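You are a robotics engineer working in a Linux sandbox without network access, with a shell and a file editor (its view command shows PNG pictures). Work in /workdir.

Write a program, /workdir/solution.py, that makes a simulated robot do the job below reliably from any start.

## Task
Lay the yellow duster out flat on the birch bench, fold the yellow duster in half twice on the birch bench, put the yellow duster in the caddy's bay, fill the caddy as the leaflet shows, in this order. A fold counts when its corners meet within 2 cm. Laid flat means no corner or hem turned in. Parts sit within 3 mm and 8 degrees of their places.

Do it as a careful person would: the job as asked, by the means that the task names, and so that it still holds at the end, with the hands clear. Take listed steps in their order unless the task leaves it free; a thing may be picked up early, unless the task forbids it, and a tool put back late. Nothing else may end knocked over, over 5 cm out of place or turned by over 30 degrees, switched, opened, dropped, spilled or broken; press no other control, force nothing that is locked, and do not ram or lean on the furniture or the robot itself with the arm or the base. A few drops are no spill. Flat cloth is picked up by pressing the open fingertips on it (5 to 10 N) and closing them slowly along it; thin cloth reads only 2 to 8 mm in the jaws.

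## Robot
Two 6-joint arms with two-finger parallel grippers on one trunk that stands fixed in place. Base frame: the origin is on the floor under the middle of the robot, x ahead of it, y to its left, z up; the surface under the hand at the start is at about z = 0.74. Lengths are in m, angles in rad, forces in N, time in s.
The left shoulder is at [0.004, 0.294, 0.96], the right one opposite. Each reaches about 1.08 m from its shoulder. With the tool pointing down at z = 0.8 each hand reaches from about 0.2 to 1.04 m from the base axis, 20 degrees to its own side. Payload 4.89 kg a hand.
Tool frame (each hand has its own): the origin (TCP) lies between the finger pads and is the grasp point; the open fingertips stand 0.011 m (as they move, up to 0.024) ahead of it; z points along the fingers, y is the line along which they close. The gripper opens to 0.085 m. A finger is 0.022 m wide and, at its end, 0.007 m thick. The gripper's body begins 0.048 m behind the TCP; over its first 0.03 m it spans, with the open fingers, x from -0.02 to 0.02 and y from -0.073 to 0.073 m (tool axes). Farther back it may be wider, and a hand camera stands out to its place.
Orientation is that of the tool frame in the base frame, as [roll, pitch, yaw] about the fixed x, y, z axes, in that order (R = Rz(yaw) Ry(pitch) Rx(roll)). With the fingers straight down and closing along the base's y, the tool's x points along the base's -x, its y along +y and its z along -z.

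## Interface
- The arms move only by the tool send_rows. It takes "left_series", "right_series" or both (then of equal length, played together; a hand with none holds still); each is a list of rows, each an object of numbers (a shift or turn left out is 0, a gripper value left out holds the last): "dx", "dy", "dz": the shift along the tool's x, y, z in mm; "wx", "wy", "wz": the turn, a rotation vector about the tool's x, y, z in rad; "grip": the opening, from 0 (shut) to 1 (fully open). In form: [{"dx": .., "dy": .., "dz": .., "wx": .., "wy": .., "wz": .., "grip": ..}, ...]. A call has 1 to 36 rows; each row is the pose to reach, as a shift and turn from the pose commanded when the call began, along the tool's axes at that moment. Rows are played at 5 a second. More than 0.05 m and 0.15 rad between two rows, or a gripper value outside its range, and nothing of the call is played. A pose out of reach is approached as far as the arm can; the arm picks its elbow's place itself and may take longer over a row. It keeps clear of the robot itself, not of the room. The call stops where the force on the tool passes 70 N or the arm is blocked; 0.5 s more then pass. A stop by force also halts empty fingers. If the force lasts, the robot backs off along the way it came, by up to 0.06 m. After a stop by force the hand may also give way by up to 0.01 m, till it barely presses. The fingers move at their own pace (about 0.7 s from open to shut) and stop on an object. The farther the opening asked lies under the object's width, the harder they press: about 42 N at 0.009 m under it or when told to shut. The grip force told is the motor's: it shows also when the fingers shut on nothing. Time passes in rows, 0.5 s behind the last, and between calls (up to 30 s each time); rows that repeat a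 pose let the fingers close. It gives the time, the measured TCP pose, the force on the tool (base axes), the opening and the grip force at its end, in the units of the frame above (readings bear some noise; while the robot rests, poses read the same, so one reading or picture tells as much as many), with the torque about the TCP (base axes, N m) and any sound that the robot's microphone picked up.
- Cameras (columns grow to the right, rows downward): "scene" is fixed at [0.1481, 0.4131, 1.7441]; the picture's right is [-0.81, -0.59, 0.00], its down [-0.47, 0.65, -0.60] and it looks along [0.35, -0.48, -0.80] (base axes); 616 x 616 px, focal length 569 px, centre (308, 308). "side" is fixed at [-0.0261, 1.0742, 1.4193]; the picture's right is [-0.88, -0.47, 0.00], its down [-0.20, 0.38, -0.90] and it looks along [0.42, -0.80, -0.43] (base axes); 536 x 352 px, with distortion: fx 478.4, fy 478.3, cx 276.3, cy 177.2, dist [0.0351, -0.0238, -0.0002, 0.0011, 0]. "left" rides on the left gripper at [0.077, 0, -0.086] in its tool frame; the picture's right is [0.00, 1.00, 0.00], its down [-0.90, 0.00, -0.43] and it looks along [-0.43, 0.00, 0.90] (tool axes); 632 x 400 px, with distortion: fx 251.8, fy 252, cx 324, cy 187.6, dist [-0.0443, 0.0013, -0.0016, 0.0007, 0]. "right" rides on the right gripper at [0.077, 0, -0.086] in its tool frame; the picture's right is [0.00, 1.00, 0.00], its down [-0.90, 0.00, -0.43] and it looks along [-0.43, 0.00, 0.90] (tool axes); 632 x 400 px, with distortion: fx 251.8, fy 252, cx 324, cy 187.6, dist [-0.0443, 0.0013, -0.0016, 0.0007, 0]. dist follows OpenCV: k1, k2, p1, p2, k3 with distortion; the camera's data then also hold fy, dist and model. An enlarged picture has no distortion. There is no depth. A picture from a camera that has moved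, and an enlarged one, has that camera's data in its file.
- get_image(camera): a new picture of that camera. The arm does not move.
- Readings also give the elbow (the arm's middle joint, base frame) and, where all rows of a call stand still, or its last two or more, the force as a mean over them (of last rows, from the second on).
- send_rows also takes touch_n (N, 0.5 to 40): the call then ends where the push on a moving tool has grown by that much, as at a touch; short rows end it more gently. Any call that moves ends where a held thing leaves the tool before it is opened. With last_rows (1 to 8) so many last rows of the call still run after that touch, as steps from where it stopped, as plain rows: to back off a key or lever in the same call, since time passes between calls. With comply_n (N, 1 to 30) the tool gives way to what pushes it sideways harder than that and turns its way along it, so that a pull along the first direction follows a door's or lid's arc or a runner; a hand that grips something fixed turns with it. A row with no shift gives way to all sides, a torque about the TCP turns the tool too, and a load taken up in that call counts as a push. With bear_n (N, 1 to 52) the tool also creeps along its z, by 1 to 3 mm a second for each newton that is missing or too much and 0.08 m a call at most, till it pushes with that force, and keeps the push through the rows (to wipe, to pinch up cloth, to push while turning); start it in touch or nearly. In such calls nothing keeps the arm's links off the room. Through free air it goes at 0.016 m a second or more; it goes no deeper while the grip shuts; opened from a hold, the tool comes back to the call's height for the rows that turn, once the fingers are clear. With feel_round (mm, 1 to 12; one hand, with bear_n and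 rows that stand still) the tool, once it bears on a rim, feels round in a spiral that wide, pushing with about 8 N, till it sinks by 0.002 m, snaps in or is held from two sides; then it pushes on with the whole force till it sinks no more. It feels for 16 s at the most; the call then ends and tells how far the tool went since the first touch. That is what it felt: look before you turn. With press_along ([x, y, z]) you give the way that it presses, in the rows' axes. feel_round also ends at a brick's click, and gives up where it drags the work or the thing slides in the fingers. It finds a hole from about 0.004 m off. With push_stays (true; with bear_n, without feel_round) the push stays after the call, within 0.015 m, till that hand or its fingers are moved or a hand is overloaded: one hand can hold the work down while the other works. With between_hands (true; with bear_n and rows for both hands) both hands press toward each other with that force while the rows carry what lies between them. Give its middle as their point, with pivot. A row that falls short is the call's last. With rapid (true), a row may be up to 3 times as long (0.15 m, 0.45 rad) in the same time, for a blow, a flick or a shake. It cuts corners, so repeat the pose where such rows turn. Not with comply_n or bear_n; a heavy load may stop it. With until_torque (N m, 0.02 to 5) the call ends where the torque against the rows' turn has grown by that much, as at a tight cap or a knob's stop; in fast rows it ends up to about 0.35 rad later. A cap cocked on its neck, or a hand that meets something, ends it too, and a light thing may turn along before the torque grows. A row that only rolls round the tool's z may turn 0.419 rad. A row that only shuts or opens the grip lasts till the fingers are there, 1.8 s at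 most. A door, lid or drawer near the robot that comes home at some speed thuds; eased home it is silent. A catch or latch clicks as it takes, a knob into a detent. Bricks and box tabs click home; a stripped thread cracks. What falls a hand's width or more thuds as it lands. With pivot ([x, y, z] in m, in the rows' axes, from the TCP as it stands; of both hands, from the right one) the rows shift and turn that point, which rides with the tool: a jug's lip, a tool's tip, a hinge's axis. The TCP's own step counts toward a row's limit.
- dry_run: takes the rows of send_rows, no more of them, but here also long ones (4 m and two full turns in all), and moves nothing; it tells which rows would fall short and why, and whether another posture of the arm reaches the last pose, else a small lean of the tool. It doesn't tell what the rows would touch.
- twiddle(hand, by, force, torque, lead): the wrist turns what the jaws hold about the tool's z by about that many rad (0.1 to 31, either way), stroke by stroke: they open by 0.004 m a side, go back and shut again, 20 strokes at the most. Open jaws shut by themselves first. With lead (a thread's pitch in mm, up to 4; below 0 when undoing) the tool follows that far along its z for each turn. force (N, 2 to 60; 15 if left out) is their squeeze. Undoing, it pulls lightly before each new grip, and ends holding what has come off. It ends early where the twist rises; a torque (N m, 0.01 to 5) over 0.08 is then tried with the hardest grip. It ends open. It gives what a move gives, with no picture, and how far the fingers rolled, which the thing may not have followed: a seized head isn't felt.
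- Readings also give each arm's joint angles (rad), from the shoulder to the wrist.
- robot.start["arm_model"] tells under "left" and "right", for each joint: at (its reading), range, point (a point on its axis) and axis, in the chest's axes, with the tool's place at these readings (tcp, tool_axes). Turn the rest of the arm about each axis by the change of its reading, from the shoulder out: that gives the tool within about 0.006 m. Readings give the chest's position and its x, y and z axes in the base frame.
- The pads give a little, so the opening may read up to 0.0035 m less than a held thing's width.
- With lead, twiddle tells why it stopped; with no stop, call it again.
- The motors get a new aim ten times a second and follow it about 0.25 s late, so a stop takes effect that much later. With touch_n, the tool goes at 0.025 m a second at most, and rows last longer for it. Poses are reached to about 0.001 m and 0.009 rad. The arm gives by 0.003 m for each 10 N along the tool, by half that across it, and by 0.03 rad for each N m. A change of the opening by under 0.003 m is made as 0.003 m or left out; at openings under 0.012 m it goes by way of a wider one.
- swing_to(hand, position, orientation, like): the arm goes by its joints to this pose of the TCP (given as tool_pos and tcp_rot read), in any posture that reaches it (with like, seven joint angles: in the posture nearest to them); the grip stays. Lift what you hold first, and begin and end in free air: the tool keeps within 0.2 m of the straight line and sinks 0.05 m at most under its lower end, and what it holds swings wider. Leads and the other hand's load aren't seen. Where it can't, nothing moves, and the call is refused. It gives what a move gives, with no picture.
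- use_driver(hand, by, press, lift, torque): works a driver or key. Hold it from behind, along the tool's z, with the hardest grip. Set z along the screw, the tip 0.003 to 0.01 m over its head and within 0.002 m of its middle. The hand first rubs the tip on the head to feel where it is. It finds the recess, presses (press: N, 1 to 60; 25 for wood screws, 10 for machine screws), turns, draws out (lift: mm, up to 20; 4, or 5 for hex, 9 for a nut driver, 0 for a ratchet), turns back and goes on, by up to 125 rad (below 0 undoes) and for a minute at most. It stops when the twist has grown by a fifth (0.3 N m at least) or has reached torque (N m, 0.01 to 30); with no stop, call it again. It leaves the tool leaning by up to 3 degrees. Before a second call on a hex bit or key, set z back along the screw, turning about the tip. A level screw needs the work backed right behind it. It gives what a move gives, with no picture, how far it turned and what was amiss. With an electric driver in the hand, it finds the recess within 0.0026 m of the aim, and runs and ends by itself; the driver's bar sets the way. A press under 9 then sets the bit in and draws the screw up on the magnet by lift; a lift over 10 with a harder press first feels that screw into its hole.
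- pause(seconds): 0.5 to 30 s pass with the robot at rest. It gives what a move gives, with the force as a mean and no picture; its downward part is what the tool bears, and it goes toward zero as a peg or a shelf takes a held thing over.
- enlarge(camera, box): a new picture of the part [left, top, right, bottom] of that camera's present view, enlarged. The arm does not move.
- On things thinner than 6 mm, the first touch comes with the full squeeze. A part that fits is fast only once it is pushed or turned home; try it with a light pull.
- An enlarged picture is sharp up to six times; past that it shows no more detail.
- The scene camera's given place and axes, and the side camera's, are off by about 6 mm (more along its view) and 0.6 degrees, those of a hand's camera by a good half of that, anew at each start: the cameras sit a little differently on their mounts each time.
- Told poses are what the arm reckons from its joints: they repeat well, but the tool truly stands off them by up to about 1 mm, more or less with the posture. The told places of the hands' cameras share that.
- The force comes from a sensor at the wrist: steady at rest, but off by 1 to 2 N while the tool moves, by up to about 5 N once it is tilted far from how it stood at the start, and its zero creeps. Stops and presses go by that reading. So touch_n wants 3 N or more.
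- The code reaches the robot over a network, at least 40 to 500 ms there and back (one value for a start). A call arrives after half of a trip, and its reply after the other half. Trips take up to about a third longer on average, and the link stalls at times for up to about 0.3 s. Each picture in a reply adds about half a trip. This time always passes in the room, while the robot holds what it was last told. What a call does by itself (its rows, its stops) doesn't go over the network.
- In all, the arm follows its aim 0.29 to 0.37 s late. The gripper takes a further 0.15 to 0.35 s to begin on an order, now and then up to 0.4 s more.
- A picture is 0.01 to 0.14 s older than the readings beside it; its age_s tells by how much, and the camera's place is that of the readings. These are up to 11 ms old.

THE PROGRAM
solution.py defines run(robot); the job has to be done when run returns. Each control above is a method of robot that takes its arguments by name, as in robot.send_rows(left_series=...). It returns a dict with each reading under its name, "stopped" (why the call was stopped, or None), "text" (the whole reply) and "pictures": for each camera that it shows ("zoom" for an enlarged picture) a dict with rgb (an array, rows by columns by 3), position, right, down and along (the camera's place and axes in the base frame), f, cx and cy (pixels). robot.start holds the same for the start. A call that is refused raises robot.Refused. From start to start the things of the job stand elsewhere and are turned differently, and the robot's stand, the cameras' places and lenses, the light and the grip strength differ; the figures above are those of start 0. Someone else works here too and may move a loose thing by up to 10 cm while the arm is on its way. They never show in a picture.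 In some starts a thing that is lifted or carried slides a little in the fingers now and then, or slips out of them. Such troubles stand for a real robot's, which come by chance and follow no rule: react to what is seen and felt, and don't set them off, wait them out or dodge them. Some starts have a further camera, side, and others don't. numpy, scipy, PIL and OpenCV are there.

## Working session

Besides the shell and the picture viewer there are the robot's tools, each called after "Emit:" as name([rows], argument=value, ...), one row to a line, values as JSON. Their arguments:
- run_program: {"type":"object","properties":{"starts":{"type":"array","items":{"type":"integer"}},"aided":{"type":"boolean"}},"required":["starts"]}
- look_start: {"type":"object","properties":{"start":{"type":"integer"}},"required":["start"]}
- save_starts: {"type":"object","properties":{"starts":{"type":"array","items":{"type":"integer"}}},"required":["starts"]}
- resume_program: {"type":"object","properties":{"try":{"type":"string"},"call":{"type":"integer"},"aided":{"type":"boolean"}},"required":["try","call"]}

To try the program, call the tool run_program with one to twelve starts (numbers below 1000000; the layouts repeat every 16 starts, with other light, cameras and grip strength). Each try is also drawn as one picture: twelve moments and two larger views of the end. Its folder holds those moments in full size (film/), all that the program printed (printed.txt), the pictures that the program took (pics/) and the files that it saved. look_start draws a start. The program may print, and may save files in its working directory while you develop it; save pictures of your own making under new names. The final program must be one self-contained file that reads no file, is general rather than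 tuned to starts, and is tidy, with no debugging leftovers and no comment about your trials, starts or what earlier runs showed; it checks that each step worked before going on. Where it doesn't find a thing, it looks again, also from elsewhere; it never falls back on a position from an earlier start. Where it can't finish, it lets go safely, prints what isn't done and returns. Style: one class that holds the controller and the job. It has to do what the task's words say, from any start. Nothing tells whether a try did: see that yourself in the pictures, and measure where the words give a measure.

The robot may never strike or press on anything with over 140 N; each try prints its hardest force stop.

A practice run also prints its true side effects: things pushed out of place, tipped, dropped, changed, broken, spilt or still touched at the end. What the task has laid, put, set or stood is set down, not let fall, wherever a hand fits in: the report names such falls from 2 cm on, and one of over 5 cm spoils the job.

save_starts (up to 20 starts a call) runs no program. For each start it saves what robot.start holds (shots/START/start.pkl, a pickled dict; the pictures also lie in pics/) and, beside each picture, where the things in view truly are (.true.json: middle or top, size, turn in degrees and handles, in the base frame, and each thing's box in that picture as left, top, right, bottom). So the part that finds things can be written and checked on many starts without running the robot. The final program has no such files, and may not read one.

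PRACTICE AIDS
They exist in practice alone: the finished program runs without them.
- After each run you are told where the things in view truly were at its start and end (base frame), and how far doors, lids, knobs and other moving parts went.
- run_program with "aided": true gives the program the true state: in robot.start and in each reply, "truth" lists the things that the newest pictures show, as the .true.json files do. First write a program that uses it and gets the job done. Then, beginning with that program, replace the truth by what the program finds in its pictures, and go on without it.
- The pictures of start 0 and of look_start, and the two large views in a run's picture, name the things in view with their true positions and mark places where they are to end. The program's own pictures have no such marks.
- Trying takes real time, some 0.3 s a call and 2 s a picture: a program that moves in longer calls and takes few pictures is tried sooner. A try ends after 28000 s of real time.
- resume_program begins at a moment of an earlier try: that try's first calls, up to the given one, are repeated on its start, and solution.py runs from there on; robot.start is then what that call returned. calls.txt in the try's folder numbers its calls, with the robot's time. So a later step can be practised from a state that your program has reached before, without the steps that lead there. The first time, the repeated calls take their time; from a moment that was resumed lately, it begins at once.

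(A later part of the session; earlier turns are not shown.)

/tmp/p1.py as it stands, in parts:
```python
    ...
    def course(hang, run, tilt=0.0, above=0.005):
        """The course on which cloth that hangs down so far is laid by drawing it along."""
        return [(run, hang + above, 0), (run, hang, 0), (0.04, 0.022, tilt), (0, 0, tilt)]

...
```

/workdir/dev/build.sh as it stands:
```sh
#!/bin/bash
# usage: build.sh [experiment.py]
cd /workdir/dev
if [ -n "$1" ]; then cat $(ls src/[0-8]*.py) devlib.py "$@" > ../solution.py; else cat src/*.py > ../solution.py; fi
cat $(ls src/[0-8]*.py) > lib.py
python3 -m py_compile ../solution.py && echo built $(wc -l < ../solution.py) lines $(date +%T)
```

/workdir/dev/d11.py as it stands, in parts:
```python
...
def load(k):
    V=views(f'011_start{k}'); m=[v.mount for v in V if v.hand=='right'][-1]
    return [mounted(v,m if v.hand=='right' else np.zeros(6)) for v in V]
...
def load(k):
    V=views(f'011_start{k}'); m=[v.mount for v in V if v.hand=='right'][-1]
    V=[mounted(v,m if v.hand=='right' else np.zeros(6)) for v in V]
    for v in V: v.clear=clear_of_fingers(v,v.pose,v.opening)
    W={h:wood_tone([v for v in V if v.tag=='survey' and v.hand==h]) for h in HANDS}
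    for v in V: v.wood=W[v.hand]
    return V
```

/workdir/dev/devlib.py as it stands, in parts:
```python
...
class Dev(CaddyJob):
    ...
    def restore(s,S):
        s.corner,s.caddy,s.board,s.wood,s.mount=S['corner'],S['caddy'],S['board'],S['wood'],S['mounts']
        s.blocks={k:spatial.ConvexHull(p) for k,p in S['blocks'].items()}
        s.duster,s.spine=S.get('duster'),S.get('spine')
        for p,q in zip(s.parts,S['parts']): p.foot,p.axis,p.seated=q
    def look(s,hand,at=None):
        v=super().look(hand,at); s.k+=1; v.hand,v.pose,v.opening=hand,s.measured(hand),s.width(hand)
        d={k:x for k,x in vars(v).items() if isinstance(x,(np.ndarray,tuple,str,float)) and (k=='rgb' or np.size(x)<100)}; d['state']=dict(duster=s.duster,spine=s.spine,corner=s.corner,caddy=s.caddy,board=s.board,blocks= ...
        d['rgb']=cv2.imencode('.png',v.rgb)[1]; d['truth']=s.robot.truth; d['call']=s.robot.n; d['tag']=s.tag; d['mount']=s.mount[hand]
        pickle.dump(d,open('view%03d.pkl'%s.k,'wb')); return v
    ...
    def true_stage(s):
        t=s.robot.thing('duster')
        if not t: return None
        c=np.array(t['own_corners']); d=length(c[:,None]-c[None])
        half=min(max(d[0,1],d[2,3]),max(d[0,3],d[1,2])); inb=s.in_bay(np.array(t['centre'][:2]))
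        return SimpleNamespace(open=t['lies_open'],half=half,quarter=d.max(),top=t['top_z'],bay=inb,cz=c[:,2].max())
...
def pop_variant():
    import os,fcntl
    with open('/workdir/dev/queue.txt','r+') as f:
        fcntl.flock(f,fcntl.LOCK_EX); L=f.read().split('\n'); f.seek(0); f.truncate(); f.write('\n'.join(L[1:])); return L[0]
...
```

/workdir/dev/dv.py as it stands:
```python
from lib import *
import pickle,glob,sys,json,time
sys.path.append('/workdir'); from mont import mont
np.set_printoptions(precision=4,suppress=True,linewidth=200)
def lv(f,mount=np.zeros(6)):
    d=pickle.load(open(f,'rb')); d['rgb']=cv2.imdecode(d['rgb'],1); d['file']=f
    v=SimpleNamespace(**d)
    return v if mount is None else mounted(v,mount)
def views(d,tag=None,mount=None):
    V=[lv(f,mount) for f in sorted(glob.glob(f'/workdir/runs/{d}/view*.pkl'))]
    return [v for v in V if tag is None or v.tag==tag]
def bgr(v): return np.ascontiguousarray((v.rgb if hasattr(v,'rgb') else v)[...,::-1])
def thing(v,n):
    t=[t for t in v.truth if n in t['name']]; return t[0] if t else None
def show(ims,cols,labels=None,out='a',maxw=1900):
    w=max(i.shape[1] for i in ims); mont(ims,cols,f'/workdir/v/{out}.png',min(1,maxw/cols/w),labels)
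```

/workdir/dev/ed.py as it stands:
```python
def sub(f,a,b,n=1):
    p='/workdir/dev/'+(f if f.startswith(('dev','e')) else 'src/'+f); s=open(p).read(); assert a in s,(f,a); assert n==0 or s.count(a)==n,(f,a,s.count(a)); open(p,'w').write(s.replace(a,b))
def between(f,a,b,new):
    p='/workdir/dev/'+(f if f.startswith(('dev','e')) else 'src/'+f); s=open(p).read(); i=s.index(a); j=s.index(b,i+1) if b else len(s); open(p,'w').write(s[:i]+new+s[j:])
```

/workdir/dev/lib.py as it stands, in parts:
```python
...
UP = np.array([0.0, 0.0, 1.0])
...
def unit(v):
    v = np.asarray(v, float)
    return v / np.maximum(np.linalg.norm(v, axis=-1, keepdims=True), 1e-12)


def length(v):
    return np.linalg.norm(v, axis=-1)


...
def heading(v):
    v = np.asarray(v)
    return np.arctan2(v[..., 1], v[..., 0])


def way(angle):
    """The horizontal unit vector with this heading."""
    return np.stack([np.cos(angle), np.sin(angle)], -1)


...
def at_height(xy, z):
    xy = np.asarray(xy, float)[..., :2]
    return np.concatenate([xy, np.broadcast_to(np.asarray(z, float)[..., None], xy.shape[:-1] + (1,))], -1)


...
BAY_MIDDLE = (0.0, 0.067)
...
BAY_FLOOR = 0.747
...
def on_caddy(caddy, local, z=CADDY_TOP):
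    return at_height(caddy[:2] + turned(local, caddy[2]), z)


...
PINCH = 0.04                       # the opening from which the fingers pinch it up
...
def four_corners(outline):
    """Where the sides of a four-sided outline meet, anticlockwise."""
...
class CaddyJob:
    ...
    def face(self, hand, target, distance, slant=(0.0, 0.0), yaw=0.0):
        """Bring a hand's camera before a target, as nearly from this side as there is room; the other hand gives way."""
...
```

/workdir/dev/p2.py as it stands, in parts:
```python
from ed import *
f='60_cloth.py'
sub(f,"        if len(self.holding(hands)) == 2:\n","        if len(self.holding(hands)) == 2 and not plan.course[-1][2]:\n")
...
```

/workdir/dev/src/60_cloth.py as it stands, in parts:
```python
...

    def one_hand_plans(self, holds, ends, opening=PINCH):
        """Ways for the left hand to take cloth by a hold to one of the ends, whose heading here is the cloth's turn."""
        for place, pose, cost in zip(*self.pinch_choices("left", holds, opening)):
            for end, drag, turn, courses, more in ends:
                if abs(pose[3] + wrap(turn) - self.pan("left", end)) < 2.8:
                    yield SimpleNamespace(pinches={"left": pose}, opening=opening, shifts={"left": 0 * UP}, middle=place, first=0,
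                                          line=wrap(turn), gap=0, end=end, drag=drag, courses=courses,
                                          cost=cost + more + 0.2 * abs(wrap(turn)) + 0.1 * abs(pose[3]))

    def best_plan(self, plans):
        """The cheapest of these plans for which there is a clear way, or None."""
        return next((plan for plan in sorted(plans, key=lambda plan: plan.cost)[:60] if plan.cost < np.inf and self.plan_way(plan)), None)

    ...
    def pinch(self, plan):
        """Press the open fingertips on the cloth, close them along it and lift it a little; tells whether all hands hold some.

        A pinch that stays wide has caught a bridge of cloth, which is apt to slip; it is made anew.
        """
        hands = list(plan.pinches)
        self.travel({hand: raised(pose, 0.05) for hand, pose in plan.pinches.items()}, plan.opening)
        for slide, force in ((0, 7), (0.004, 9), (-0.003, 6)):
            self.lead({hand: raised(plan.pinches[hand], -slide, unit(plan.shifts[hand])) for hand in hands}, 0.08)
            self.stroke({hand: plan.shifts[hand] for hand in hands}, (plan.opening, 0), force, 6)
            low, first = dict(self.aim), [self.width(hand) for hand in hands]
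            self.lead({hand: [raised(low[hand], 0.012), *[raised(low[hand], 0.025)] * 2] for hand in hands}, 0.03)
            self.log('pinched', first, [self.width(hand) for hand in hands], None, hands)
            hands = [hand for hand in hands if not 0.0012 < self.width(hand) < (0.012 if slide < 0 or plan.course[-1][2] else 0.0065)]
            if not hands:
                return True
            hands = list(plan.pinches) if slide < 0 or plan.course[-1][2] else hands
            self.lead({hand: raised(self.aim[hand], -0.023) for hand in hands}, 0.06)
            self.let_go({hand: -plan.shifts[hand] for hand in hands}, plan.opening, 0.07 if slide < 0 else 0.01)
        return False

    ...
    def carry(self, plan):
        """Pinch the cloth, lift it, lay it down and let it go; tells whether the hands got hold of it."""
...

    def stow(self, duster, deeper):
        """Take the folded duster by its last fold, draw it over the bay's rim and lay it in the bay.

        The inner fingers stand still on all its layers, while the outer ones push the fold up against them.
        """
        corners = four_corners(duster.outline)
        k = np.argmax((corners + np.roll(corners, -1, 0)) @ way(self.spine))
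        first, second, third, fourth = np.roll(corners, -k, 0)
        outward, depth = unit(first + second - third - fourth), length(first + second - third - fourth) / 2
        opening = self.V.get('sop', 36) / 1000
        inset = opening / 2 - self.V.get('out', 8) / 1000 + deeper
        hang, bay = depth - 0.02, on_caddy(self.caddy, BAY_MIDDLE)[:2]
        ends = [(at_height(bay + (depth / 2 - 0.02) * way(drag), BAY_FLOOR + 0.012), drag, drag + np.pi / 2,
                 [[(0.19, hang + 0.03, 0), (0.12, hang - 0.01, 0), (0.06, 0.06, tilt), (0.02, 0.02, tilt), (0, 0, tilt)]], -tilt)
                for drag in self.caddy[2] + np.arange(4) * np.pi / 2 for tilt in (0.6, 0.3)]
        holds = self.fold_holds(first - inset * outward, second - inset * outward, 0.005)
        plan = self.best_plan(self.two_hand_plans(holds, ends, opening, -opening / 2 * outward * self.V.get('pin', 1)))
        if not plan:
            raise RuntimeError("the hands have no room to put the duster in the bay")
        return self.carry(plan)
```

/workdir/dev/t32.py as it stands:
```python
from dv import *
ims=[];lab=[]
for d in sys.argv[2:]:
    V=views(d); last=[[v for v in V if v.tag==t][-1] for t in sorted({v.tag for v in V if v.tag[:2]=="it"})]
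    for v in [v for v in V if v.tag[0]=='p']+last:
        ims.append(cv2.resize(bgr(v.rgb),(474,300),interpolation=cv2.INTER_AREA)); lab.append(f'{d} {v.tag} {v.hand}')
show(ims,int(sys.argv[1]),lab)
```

Emit:
resume_program(try="033_start15", call=28, aided=true)

```text
start 15: the program ran to its end; ended at 92 s after 8 calls; force stops 0; side effects: polish cloth is still touched; picture: runs/034_start15/film.png
truly, at the start (base frame, m): yellow duster middle [0.599, 0.35, 0.756], its own corners [[0.588, 0.31, 0.741], [0.511, 0.343, 0.741], [0.551, 0.268, 0.773], [0.739, 0.335, 0.741]], 29% lying open; birch bench top [0.735, 0.07, 0.74], turned 90.0 degrees; caddy's bay top [0.602, 0.043, 0.747], turned -99.0 degrees; finishing caddy middle [0.536, 0.053, 0.754], turned -99.0 degrees; pine stain bottle middle [0.648, -0.205, 0.783], turned -121.0 degrees; cherry stain bottle middle [0.427, -0.345, 0.783], turned 84.0 degrees; mahogany stain bottle middle [0.4, -0.224, 0.783], turned 73.0 degrees; walnut stain bottle middle [0.562, -0.301, 0.783], turned -120.0 degrees; ebony stain bottle middle [0.549, -0.364, 0.783], turned -178.0 degrees; clear wax jar middle [0.39, -0.279, 0.772], turned -5.0 degrees; dark wax jar middle [0.555, -0.193, 0.772], turned 19.0 degrees; gilt cream jar middle [0.481, -0.27, 0.772], turned -93.0 degrees; stubby wax brush middle [0.622, -0.245, 0.81], turned -93.0 degrees; stubby wax brush middle [0.619, -0.309, 0.81], turned -93.0 degrees; caddy leaflet middle [0.857, 0.058, 0.873], turned -98.0 degrees; stain board middle [0.516, -0.272, 0.756], turned -93.0 degrees
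truly, at the end (base frame, m): yellow duster middle [0.476, 0.133, 0.818], its own corners [[0.412, 0.179, 0.741], [0.474, 0.032, 0.79], [0.507, 0.062, 0.774], [0.507, 0.217, 0.741]], 19% lying open; birch bench top [0.735, 0.07, 0.74], turned 90.0 degrees; caddy's bay top [0.602, 0.043, 0.747], turned -99.0 degrees; finishing caddy middle [0.536, 0.053, 0.754], turned -99.0 degrees; pine stain bottle middle [0.648, -0.205, 0.783], turned -121.0 degrees; cherry stain bottle middle [0.427, -0.345, 0.783], turned 84.0 degrees; mahogany stain bottle middle [0.4, -0.224, 0.783], turned 73.0 degrees; walnut stain bottle middle [0.562, -0.301, 0.783], turned -120.0 degrees; ebony stain bottle middle [0.549, -0.364, 0.783], turned -178.0 degrees; clear wax jar middle [0.39, -0.279, 0.772], turned -5.0 degrees; dark wax jar middle [0.555, -0.193, 0.772], turned 19.0 degrees; gilt cream jar middle [0.481, -0.27, 0.772], turned -93.0 degrees; stubby wax brush middle [0.622, -0.245, 0.81], turned -93.0 degrees; stubby wax brush middle [0.619, -0.309, 0.81], turned -93.0 degrees; stain board middle [0.516, -0.272, 0.756], turned -93.0 degrees; caddy leaflet middle [0.857, 0.058, 0.873], turned -98.0 degrees
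tilt=.12 first [2.3, 0.0]
hang w [2.1, 0.0] l [195. 145. 150. 205.] r [240. 125. 153. 268.]
```

Emit:
resume_program(try="033_start15", call=28, aided=true)

```text
start 15: the program ran to its end; ended at 92 s after 8 calls; force stops 0; side effects: polish cloth is still touched; picture: runs/035_start15/film.png
truly, at the start (base frame, m): yellow duster middle [0.599, 0.35, 0.756], its own corners [[0.588, 0.31, 0.741], [0.511, 0.343, 0.741], [0.551, 0.268, 0.773], [0.739, 0.335, 0.741]], 29% lying open; birch bench top [0.735, 0.07, 0.74], turned 90.0 degrees; caddy's bay top [0.602, 0.043, 0.747], turned -99.0 degrees; finishing caddy middle [0.536, 0.053, 0.754], turned -99.0 degrees; pine stain bottle middle [0.648, -0.205, 0.783], turned -121.0 degrees; cherry stain bottle middle [0.427, -0.345, 0.783], turned 84.0 degrees; mahogany stain bottle middle [0.4, -0.224, 0.783], turned 73.0 degrees; walnut stain bottle middle [0.562, -0.301, 0.783], turned -120.0 degrees; ebony stain bottle middle [0.549, -0.364, 0.783], turned -178.0 degrees; clear wax jar middle [0.39, -0.279, 0.772], turned -5.0 degrees; dark wax jar middle [0.555, -0.193, 0.772], turned 19.0 degrees; gilt cream jar middle [0.481, -0.27, 0.772], turned -93.0 degrees; stubby wax brush middle [0.622, -0.245, 0.81], turned -93.0 degrees; stubby wax brush middle [0.619, -0.309, 0.81], turned -93.0 degrees; caddy leaflet middle [0.857, 0.058, 0.873], turned -98.0 degrees; stain board middle [0.516, -0.272, 0.756], turned -93.0 degrees
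truly, at the end (base frame, m): yellow duster middle [0.474, 0.143, 0.819], its own corners [[0.468, 0.255, 0.741], [0.474, 0.142, 0.769], [0.455, 0.072, 0.775], [0.476, 0.212, 0.741]], 20% lying open; birch bench top [0.735, 0.07, 0.74], turned 90.0 degrees; caddy's bay top [0.602, 0.043, 0.747], turned -99.0 degrees; finishing caddy middle [0.536, 0.053, 0.754], turned -99.0 degrees; cherry stain bottle middle [0.427, -0.345, 0.783], turned 84.0 degrees; mahogany stain bottle middle [0.4, -0.224, 0.783], turned 73.0 degrees; walnut stain bottle middle [0.562, -0.301, 0.783], turned -120.0 degrees; clear wax jar middle [0.39, -0.279, 0.772], turned -5.0 degrees; dark wax jar middle [0.555, -0.193, 0.772], turned 19.0 degrees; gilt cream jar middle [0.481, -0.27, 0.772], turned -93.0 degrees; stubby wax brush middle [0.619, -0.309, 0.81], turned -93.0 degrees; stain board middle [0.516, -0.272, 0.756], turned -93.0 degrees; caddy leaflet middle [0.857, 0.058, 0.873], turned -98.0 degrees
sop=22 first [1.6, 1.6]
hang w [1.6, 0.0] l [225. 146. 144. 200.] r [294. 190. 149. 260.]
```

```bash
cd /workdir/dev; sed -n 113,118p /workdir/runs/033_start15/calls.txt; printf 'tilt=.12\nsop=22\nsop=24,tilt=.2\nsop=30,pin=0,tilt=.3,out=4\n' > queue.txt
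```

```text
113 243.4 s enlarge
114 246.0 s send_rows
115 246.1 s enlarge
116 246.6 s dry_run
117 252.0 s send_rows
118 253.7 s send_rows
```

Emit:
resume_program(try="033_start15", call=115, aided=true)

```text
start 15: the program ran to its end; ended at 264 s after 8 calls; force stops 0; side effects: polish cloth is still touched; picture: runs/036_start15/film.png
truly, at the start (base frame, m): yellow duster middle [0.599, 0.35, 0.756], its own corners [[0.588, 0.31, 0.741], [0.511, 0.343, 0.741], [0.551, 0.268, 0.773], [0.739, 0.335, 0.741]], 29% lying open; birch bench top [0.735, 0.07, 0.74], turned 90.0 degrees; caddy's bay top [0.602, 0.043, 0.747], turned -99.0 degrees; finishing caddy middle [0.536, 0.053, 0.754], turned -99.0 degrees; pine stain bottle middle [0.648, -0.205, 0.783], turned -121.0 degrees; cherry stain bottle middle [0.427, -0.345, 0.783], turned 84.0 degrees; mahogany stain bottle middle [0.4, -0.224, 0.783], turned 73.0 degrees; walnut stain bottle middle [0.562, -0.301, 0.783], turned -120.0 degrees; ebony stain bottle middle [0.549, -0.364, 0.783], turned -178.0 degrees; clear wax jar middle [0.39, -0.279, 0.772], turned -5.0 degrees; dark wax jar middle [0.555, -0.193, 0.772], turned 19.0 degrees; gilt cream jar middle [0.481, -0.27, 0.772], turned -93.0 degrees; stubby wax brush middle [0.622, -0.245, 0.81], turned -93.0 degrees; stubby wax brush middle [0.619, -0.309, 0.81], turned -93.0 degrees; caddy leaflet middle [0.857, 0.058, 0.873], turned -98.0 degrees; stain board middle [0.516, -0.272, 0.756], turned -93.0 degrees
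truly, at the end (base frame, m): yellow duster middle [0.471, 0.088, 0.848], its own corners [[0.445, 0.001, 0.799], [0.461, 0.009, 0.788], [0.471, 0.152, 0.77], [0.459, 0.13, 0.77]], 12% lying open; birch bench top [0.735, 0.07, 0.74], turned 90.0 degrees; caddy's bay top [0.602, 0.043, 0.747], turned -99.0 degrees; finishing caddy middle [0.536, 0.053, 0.754], turned -99.0 degrees; cherry stain bottle middle [0.427, -0.345, 0.783], turned 84.0 degrees; mahogany stain bottle middle [0.4, -0.224, 0.783], turned 73.0 degrees; walnut stain bottle middle [0.562, -0.301, 0.783], turned -120.0 degrees; clear wax jar middle [0.39, -0.279, 0.772], turned -5.0 degrees; dark wax jar middle [0.555, -0.193, 0.772], turned 19.0 degrees; gilt cream jar middle [0.481, -0.27, 0.772], turned -93.0 degrees; stubby wax brush middle [0.619, -0.309, 0.81], turned -93.0 degrees; stain board middle [0.516, -0.272, 0.756], turned -93.0 degrees; caddy leaflet middle [0.857, 0.058, 0.873], turned -98.0 degrees
tilt=.12 first [11.3, 10.8]
hang w [10.8, 10.8] l [160. 161. 149. 145.] r [116. 125. 197. 183.]
```

Emit:
resume_program(try="033_start15", call=115, aided=true)

```text
start 15: the program ran to its end; ended at 264 s after 8 calls; force stops 0; side effects: polish cloth is still touched; picture: runs/037_start15/film.png
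truly, at the start (base frame, m): yellow duster middle [0.599, 0.35, 0.756], its own corners [[0.588, 0.31, 0.741], [0.511, 0.343, 0.741], [0.551, 0.268, 0.773], [0.739, 0.335, 0.741]], 29% lying open; birch bench top [0.735, 0.07, 0.74], turned 90.0 degrees; caddy's bay top [0.602, 0.043, 0.747], turned -99.0 degrees; finishing caddy middle [0.536, 0.053, 0.754], turned -99.0 degrees; pine stain bottle middle [0.648, -0.205, 0.783], turned -121.0 degrees; cherry stain bottle middle [0.427, -0.345, 0.783], turned 84.0 degrees; mahogany stain bottle middle [0.4, -0.224, 0.783], turned 73.0 degrees; walnut stain bottle middle [0.562, -0.301, 0.783], turned -120.0 degrees; ebony stain bottle middle [0.549, -0.364, 0.783], turned -178.0 degrees; clear wax jar middle [0.39, -0.279, 0.772], turned -5.0 degrees; dark wax jar middle [0.555, -0.193, 0.772], turned 19.0 degrees; gilt cream jar middle [0.481, -0.27, 0.772], turned -93.0 degrees; stubby wax brush middle [0.622, -0.245, 0.81], turned -93.0 degrees; stubby wax brush middle [0.619, -0.309, 0.81], turned -93.0 degrees; caddy leaflet middle [0.857, 0.058, 0.873], turned -98.0 degrees; stain board middle [0.516, -0.272, 0.756], turned -93.0 degrees
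truly, at the end (base frame, m): yellow duster middle [0.471, 0.093, 0.821], its own corners [[0.447, -0.012, 0.793], [0.48, 0.018, 0.79], [0.521, 0.189, 0.741], [0.489, 0.191, 0.75]], 19% lying open; birch bench top [0.735, 0.07, 0.74], turned 90.0 degrees; caddy's bay top [0.602, 0.043, 0.747], turned -99.0 degrees; finishing caddy middle [0.536, 0.053, 0.754], turned -99.0 degrees; cherry stain bottle middle [0.427, -0.345, 0.783], turned 84.0 degrees; mahogany stain bottle middle [0.4, -0.224, 0.783], turned 73.0 degrees; walnut stain bottle middle [0.562, -0.301, 0.783], turned -120.0 degrees; ebony stain bottle middle [0.549, -0.364, 0.783], turned -178.0 degrees; clear wax jar middle [0.39, -0.279, 0.772], turned -5.0 degrees; dark wax jar middle [0.555, -0.193, 0.772], turned 19.0 degrees; gilt cream jar middle [0.481, -0.27, 0.772], turned -93.0 degrees; stubby wax brush middle [0.622, -0.245, 0.81], turned -93.0 degrees; stubby wax brush middle [0.619, -0.309, 0.81], turned -93.0 degrees; stain board middle [0.516, -0.272, 0.756], turned -93.0 degrees; caddy leaflet middle [0.857, 0.058, 0.873], turned -98.0 degrees
sop=22 first [0.0, 2.1]
hang w [0.0, 2.1] l [173. 153. 195. 182.] r [124. 124. 251. 240.]
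```

Emit:
resume_program(try="033_start15", call=115, aided=true)

```text
start 15: the program ran to its end; ended at 264 s after 8 calls; force stops 0; side effects: polish cloth is still touched; picture: runs/038_start15/film.png
truly, at the start (base frame, m): yellow duster middle [0.599, 0.35, 0.756], its own corners [[0.588, 0.31, 0.741], [0.511, 0.343, 0.741], [0.551, 0.268, 0.773], [0.739, 0.335, 0.741]], 29% lying open; birch bench top [0.735, 0.07, 0.74], turned 90.0 degrees; caddy's bay top [0.602, 0.043, 0.747], turned -99.0 degrees; finishing caddy middle [0.536, 0.053, 0.754], turned -99.0 degrees; pine stain bottle middle [0.648, -0.205, 0.783], turned -121.0 degrees; cherry stain bottle middle [0.427, -0.345, 0.783], turned 84.0 degrees; mahogany stain bottle middle [0.4, -0.224, 0.783], turned 73.0 degrees; walnut stain bottle middle [0.562, -0.301, 0.783], turned -120.0 degrees; ebony stain bottle middle [0.549, -0.364, 0.783], turned -178.0 degrees; clear wax jar middle [0.39, -0.279, 0.772], turned -5.0 degrees; dark wax jar middle [0.555, -0.193, 0.772], turned 19.0 degrees; gilt cream jar middle [0.481, -0.27, 0.772], turned -93.0 degrees; stubby wax brush middle [0.622, -0.245, 0.81], turned -93.0 degrees; stubby wax brush middle [0.619, -0.309, 0.81], turned -93.0 degrees; caddy leaflet middle [0.857, 0.058, 0.873], turned -98.0 degrees; stain board middle [0.516, -0.272, 0.756], turned -93.0 degrees
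truly, at the end (base frame, m): yellow duster middle [0.475, 0.094, 0.82], its own corners [[0.45, 0.008, 0.788], [0.457, -0.006, 0.797], [0.526, 0.208, 0.741], [0.459, 0.202, 0.741]], 23% lying open; birch bench top [0.735, 0.07, 0.74], turned 90.0 degrees; caddy's bay top [0.602, 0.043, 0.747], turned -99.0 degrees; finishing caddy middle [0.536, 0.053, 0.754], turned -99.0 degrees; cherry stain bottle middle [0.427, -0.345, 0.783], turned 84.0 degrees; mahogany stain bottle middle [0.4, -0.224, 0.783], turned 73.0 degrees; walnut stain bottle middle [0.562, -0.301, 0.783], turned -120.0 degrees; ebony stain bottle middle [0.549, -0.364, 0.783], turned -178.0 degrees; clear wax jar middle [0.39, -0.279, 0.772], turned -5.0 degrees; dark wax jar middle [0.555, -0.193, 0.772], turned 19.0 degrees; gilt cream jar middle [0.481, -0.27, 0.772], turned -93.0 degrees; stubby wax brush middle [0.622, -0.245, 0.81], turned -93.0 degrees; stubby wax brush middle [0.619, -0.309, 0.81], turned -93.0 degrees; stain board middle [0.516, -0.272, 0.756], turned -93.0 degrees; caddy leaflet middle [0.857, 0.058, 0.873], turned -98.0 degrees
sop=24,tilt=.2 first [0.0, 2.1]
hang w [0.0, 2.1] l [162. 164. 204. 195.] r [125. 118. 265. 253.]
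```

```bash
cd /workdir/dev; cat > p3.py <<'E'
from ed import *
f='60_cloth.py'
between(f,'    def stow(self',None,'''    def stow(self, duster, deeper):
        """Gather the folded duster in a ridge across its last fold, which ties all its layers, and spread it again in the bay."""
        corners = four_corners(duster.outline)
        sides = corners + np.roll(corners, -1, 0) - 2 * corners.mean(0)
        k = np.argmax(sides @ way(self.spine))
        outward = unit(sides[k] - sides[k - 2])
        offset = length(sides[k]) / 2 - self.V.get('ins', 40) / 1000 + deeper
        bay = on_caddy(self.caddy, BAY_MIDDLE)[:2]
        ends = [(at_height(bay + offset * way(drag), BAY_FLOOR + 0.008), drag, drag - heading(outward), [[(0, 0.12, 0), (0, 0, 0)]], 0)
                for drag in self.caddy[2] + np.arange(4) * np.pi / 2]
        holds = [(corners.mean(0) + offset * outward, heading(outward), 0)]
        plan = self.best_plan(self.one_hand_plans(holds, ends, self.V.get('sop', 70) / 1000, self.V.get('stow', 15) / 1000 * outward))
        if not plan:
            raise RuntimeError("the hand has no room to put the duster in the bay")
        return self.carry(plan)
''')
sub(f,'def one_hand_plans(self, holds, ends, opening=PINCH):','def one_hand_plans(self, holds, ends, opening=PINCH, tow=(0.0, 0.0)):')
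sub(f,'shifts={"left": 0 * UP}, middle=place,','shifts={"left": at_height(tow, 0)}, middle=place,')
sub(f,"(0.012 if slide < 0 or plan.course[-1][2] else 0.0065)","(0.016 if slide < 0 or plan.opening > PINCH or plan.course[-1][2] else 0.0065)")
E
python p3.py
cat > e18.py <<'E'
def run(robot):
    line=pop_variant(); V=eval('dict(%s)'%line)
    j=Dev(robot,'028_start15',87); j.V=V; j.tag='it0'; d,S=pickle.load(open('/workdir/dev/quarter.pkl','rb')); j.restore(S); j.peeking=True; j.log=print
    try:
        print(line); j.stow(d,0); j.tag='it1'; j.face('left',on_caddy(j.caddy,BAY_MIDDLE),0.3); j.look('left'); print(j.true_stage())
    except Exception as e:
        import traceback; print(traceback.format_exc()[-600:])
E
./build.sh e18.py; printf 'sop=70\nsop=50,stow=0,ins=30\n' > queue.txt
```

```text
built 1828 lines 23:32:27
```

Emit:
resume_program(try="033_start15", call=115, aided=true)

```text
start 15: the program ran to its end; ended at 276 s after 16 calls; force stops 0; side effects: none; picture: runs/039_start15/film.png
truly, at the start (base frame, m): yellow duster middle [0.599, 0.35, 0.756], its own corners [[0.588, 0.31, 0.741], [0.511, 0.343, 0.741], [0.551, 0.268, 0.773], [0.739, 0.335, 0.741]], 29% lying open; birch bench top [0.735, 0.07, 0.74], turned 90.0 degrees; caddy's bay top [0.602, 0.043, 0.747], turned -99.0 degrees; finishing caddy middle [0.536, 0.053, 0.754], turned -99.0 degrees; pine stain bottle middle [0.648, -0.205, 0.783], turned -121.0 degrees; cherry stain bottle middle [0.427, -0.345, 0.783], turned 84.0 degrees; mahogany stain bottle middle [0.4, -0.224, 0.783], turned 73.0 degrees; walnut stain bottle middle [0.562, -0.301, 0.783], turned -120.0 degrees; ebony stain bottle middle [0.549, -0.364, 0.783], turned -178.0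 degrees; clear wax jar middle [0.39, -0.279, 0.772], turned -5.0 degrees; dark wax jar middle [0.555, -0.193, 0.772], turned 19.0 degrees; gilt cream jar middle [0.481, -0.27, 0.772], turned -93.0 degrees; stubby wax brush middle [0.622, -0.245, 0.81], turned -93.0 degrees; stubby wax brush middle [0.619, -0.309, 0.81], turned -93.0 degrees; caddy leaflet middle [0.857, 0.058, 0.873], turned -98.0 degrees; stain board middle [0.516, -0.272, 0.756], turned -93.0 degrees
truly, at the end (base frame, m): yellow duster middle [0.608, 0.035, 0.758], its own corners [[0.535, -0.009, 0.761], [0.573, 0.024, 0.748], [0.531, -0.009, 0.748], [0.542, -0.01, 0.752]], 22% lying open; birch bench top [0.735, 0.07, 0.74], turned 90.0 degrees; caddy's bay top [0.602, 0.043, 0.747], turned -99.0 degrees; finishing caddy middle [0.536, 0.053, 0.754], turned -99.0 degrees; pine stain bottle middle [0.648, -0.205, 0.783], turned -121.0 degrees; cherry stain bottle middle [0.427, -0.345, 0.783], turned 84.0 degrees; mahogany stain bottle middle [0.4, -0.224, 0.783], turned 73.0 degrees; walnut stain bottle middle [0.562, -0.301, 0.783], turned -120.0 degrees; ebony stain bottle middle [0.549, -0.364, 0.783], turned -178.0 degrees; clear wax jar middle [0.39, -0.279, 0.772], turned -5.0 degrees; dark wax jar middle [0.555, -0.193, 0.772], turned 19.0 degrees; gilt cream jar middle [0.481, -0.27, 0.772], turned -93.0 degrees; stubby wax brush middle [0.622, -0.245, 0.81], turned -93.0 degrees; stubby wax brush middle [0.619, -0.309, 0.81], turned -93.0 degrees; caddy leaflet middle [0.857, 0.058, 0.873], turned -98.0 degrees; stain board middle [0.516, -0.272, 0.756], turned -93.0 degrees
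sop=70
plan cost 0.06165121718671808 splay {'left': 0} first 0 line -0.2541058395452449 drag -0.14580534676855383 [0.6357 0.0386 0.755 ] course 0 0
pinched [0.0064] [0.0039] None ['left']
PEEK pinch l [105. 106. 110. 100.] r [643. 642. 649. 649.] z [2. 1. 1. 3.]
hang [0.0039]
PEEK hang l [100. 109. 105.  96.] r [436. 484. 444. 448.] z [89. 51. 84. 86.]
PEEK laid l [105.  67. 105.  93.] r [452. 509. 476. 479.] z [31.  7.  8.  9.]
namespace(open=0.22, half=np.float64(0.05198076567346806), quarter=np.float64(0.05341348144429451), top=0.782, bay=np.True_, cz=np.float64(0.761))
```

Emit:
resume_program(try="033_start15", call=115, aided=true)

```text
start 15: the program ran to its end; ended at 275 s after 16 calls; force stops 0; side effects: none; picture: runs/040_start15/film.png
truly, at the start (base frame, m): yellow duster middle [0.599, 0.35, 0.756], its own corners [[0.588, 0.31, 0.741], [0.511, 0.343, 0.741], [0.551, 0.268, 0.773], [0.739, 0.335, 0.741]], 29% lying open; birch bench top [0.735, 0.07, 0.74], turned 90.0 degrees; caddy's bay top [0.602, 0.043, 0.747], turned -99.0 degrees; finishing caddy middle [0.536, 0.053, 0.754], turned -99.0 degrees; pine stain bottle middle [0.648, -0.205, 0.783], turned -121.0 degrees; cherry stain bottle middle [0.427, -0.345, 0.783], turned 84.0 degrees; mahogany stain bottle middle [0.4, -0.224, 0.783], turned 73.0 degrees; walnut stain bottle middle [0.562, -0.301, 0.783], turned -120.0 degrees; ebony stain bottle middle [0.549, -0.364, 0.783], turned -178.0 degrees; clear wax jar middle [0.39, -0.279, 0.772], turned -5.0 degrees; dark wax jar middle [0.555, -0.193, 0.772], turned 19.0 degrees; gilt cream jar middle [0.481, -0.27, 0.772], turned -93.0 degrees; stubby wax brush middle [0.622, -0.245, 0.81], turned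 -93.0 degrees; stubby wax brush middle [0.619, -0.309, 0.81], turned -93.0 degrees; caddy leaflet middle [0.857, 0.058, 0.873], turned -98.0 degrees; stain board middle [0.516, -0.272, 0.756], turned -93.0 degrees
truly, at the end (base frame, m): yellow duster middle [0.627, 0.038, 0.757], its own corners [[0.544, -0.001, 0.748], [0.649, 0.011, 0.747], [0.588, 0.042, 0.748], [0.563, 0.027, 0.748]], 23% lying open; birch bench top [0.735, 0.07, 0.74], turned 90.0 degrees; caddy's bay top [0.602, 0.043, 0.747], turned -99.0 degrees; finishing caddy middle [0.536, 0.053, 0.754], turned -99.0 degrees; pine stain bottle middle [0.648, -0.205, 0.783], turned -121.0 degrees; cherry stain bottle middle [0.427, -0.345, 0.783], turned 84.0 degrees; mahogany stain bottle middle [0.4, -0.224, 0.783], turned 73.0 degrees; walnut stain bottle middle [0.562, -0.301, 0.783], turned -120.0 degrees; ebony stain bottle middle [0.549, -0.364, 0.783], turned -178.0 degrees; clear wax jar middle [0.39, -0.279, 0.772], turned -5.0 degrees; dark wax jar middle [0.555, -0.193, 0.772], turned 19.0 degrees; gilt cream jar middle [0.481, -0.27, 0.772], turned -93.0 degrees; stubby wax brush middle [0.622, -0.245, 0.81], turned -93.0 degrees; stubby wax brush middle [0.619, -0.309, 0.81], turned -93.0 degrees; caddy leaflet middle [0.857, 0.058, 0.873], turned -98.0 degrees; stain board middle [0.516, -0.272, 0.756], turned -93.0 degrees
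sop=50,stow=0,ins=30
plan cost 0.061651217186718066 splay {'left': 0} first 0 line -0.2541058395452449 drag -0.14580534676855383 [0.6456 0.0371 0.755 ] course 0 0
pinched [0.0087] [0.0032] None ['left']
PEEK pinch l [102. 115. 119. 104.] r [644. 634. 638. 643.] z [5. 1. 1. 4.]
hang [0.0032]
PEEK hang l [ 98. 129. 115.  98.] r [476. 535. 504. 492.] z [74.  8. 34. 63.]
PEEK laid l [97. 24. 58. 72.] r [491. 532. 535. 517.] z [8. 8. 8. 7.]
namespace(open=0.23, half=np.float64(0.06843244844370254), quarter=np.float64(0.10568822072492277), top=0.779, bay=np.True_, cz=np.float64(0.748))
```

```bash
cd /workdir/dev; python t32.py 4 039_start15 040_start15
```

```text
(no output)
```

View /workdir/v/a.png

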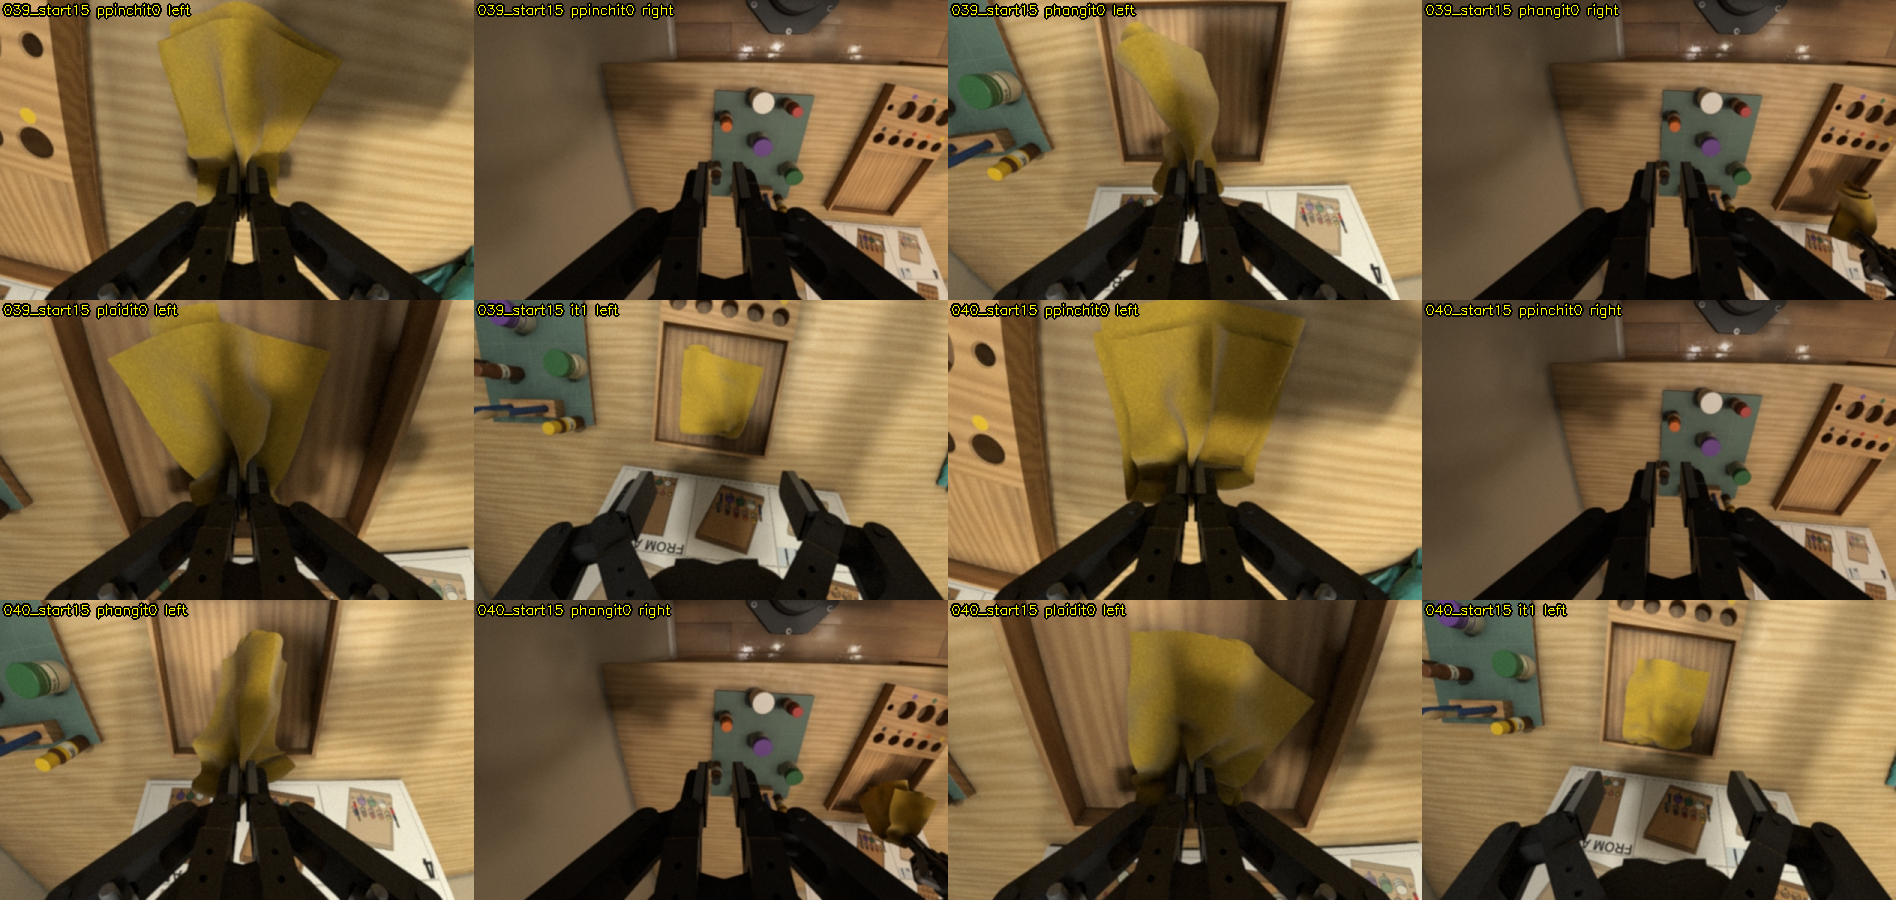

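```bash
cd /workdir/dev; cat > p4.py <<'E'
from ed import *
f='60_cloth.py'
sub(f,"[[(0, 0.12, 0), (0, 0, 0)]], 0)\n","[[(0.24, self.V.get('hi', 140) / 1000, 0), (0.14, self.V.get('lo', 80) / 1000, 0), (0.05, 0.035, 0), (0, 0, 0)]],\n                 np.cos(drag - heading(corners.mean(0) - bay)))\n")
E
python p4.py; ./build.sh e18.py; printf 'sop=40,ins=20,stow=10\nsop=50,stow=0,ins=30\n' > queue.txt
```

```text
built 1829 lines 23:42:25
```

Emit:
resume_program(try="033_start15", call=115, aided=true)

```text
start 15: the program ran to its end; ended at 275 s after 16 calls; force stops 0; side effects: none; picture: runs/041_start15/film.png
truly, at the start (base frame, m): yellow duster middle [0.599, 0.35, 0.756], its own corners [[0.588, 0.31, 0.741], [0.511, 0.343, 0.741], [0.551, 0.268, 0.773], [0.739, 0.335, 0.741]], 29% lying open; birch bench top [0.735, 0.07, 0.74], turned 90.0 degrees; caddy's bay top [0.602, 0.043, 0.747], turned -99.0 degrees; finishing caddy middle [0.536, 0.053, 0.754], turned -99.0 degrees; pine stain bottle middle [0.648, -0.205, 0.783], turned -121.0 degrees; cherry stain bottle middle [0.427, -0.345, 0.783], turned 84.0 degrees; mahogany stain bottle middle [0.4, -0.224, 0.783], turned 73.0 degrees; walnut stain bottle middle [0.562, -0.301, 0.783], turned -120.0 degrees; ebony stain bottle middle [0.549, -0.364, 0.783], turned -178.0 degrees; clear wax jar middle [0.39, -0.279, 0.772], turned -5.0 degrees; dark wax jar middle [0.555, -0.193, 0.772], turned 19.0 degrees; gilt cream jar middle [0.481, -0.27, 0.772], turned -93.0 degrees; stubby wax brush middle [0.622, -0.245, 0.81], turned -93.0 degrees; stubby wax brush middle [0.619, -0.309, 0.81], turned -93.0 degrees; caddy leaflet middle [0.857, 0.058, 0.873], turned -98.0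 degrees; stain board middle [0.516, -0.272, 0.756], turned -93.0 degrees
truly, at the end (base frame, m): yellow duster middle [0.602, 0.056, 0.757], its own corners [[0.549, -0.023, 0.749], [0.583, 0.111, 0.748], [0.545, 0.106, 0.748], [0.543, -0.005, 0.748]], 24% lying open; birch bench top [0.735, 0.07, 0.74], turned 90.0 degrees; caddy's bay top [0.602, 0.043, 0.747], turned -99.0 degrees; finishing caddy middle [0.536, 0.053, 0.754], turned -99.0 degrees; pine stain bottle middle [0.648, -0.205, 0.783], turned -121.0 degrees; cherry stain bottle middle [0.427, -0.345, 0.783], turned 84.0 degrees; mahogany stain bottle middle [0.4, -0.224, 0.783], turned 73.0 degrees; walnut stain bottle middle [0.562, -0.301, 0.783], turned -120.0 degrees; ebony stain bottle middle [0.549, -0.364, 0.783], turned -178.0 degrees; clear wax jar middle [0.39, -0.279, 0.772], turned -5.0 degrees; dark wax jar middle [0.555, -0.193, 0.772], turned 19.0 degrees; gilt cream jar middle [0.481, -0.27, 0.772], turned -93.0 degrees; stubby wax brush middle [0.622, -0.245, 0.81], turned -93.0 degrees; stubby wax brush middle [0.619, -0.309, 0.81], turned -93.0 degrees; caddy leaflet middle [0.857, 0.058, 0.873], turned -98.0 degrees; stain board middle [0.516, -0.272, 0.756], turned -93.0 degrees
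sop=40,ins=20,stow=10
plan cost -0.5913563984504993 splay {'left': 0} first 0 line -0.2541058395452449 drag -0.14580534676855383 [0.6555 0.0357 0.755 ] course 0 0
pinched [0.0037] [0.0032] None ['left']
PEEK pinch l [123. 127. 137. 121.] r [634. 637. 640. 640.] z [7. 1. 1. 3.]
hang [0.0032]
PEEK hang l [115. 135. 135. 109.] r [487. 528. 538. 492.] z [65. 30. 33. 68.]
PEEK laid l [125. 103. 130. 119.] r [471. 577. 561. 480.] z [9. 8. 9. 8.]
namespace(open=0.24, half=np.float64(0.038327535793473526), quarter=np.float64(0.1382497739600322), top=0.778, bay=np.True_, cz=np.float64(0.749))
```

```bash
cd /workdir/dev; sed -i 's/if v.tag\[0\]==.p.\]/if v.tag[0]=="p" and (v.hand=="left" or "R" in os.environ)]/; 1a import os' t32.py; python t32.py 4 041_start15
```

```text
(no output)
```

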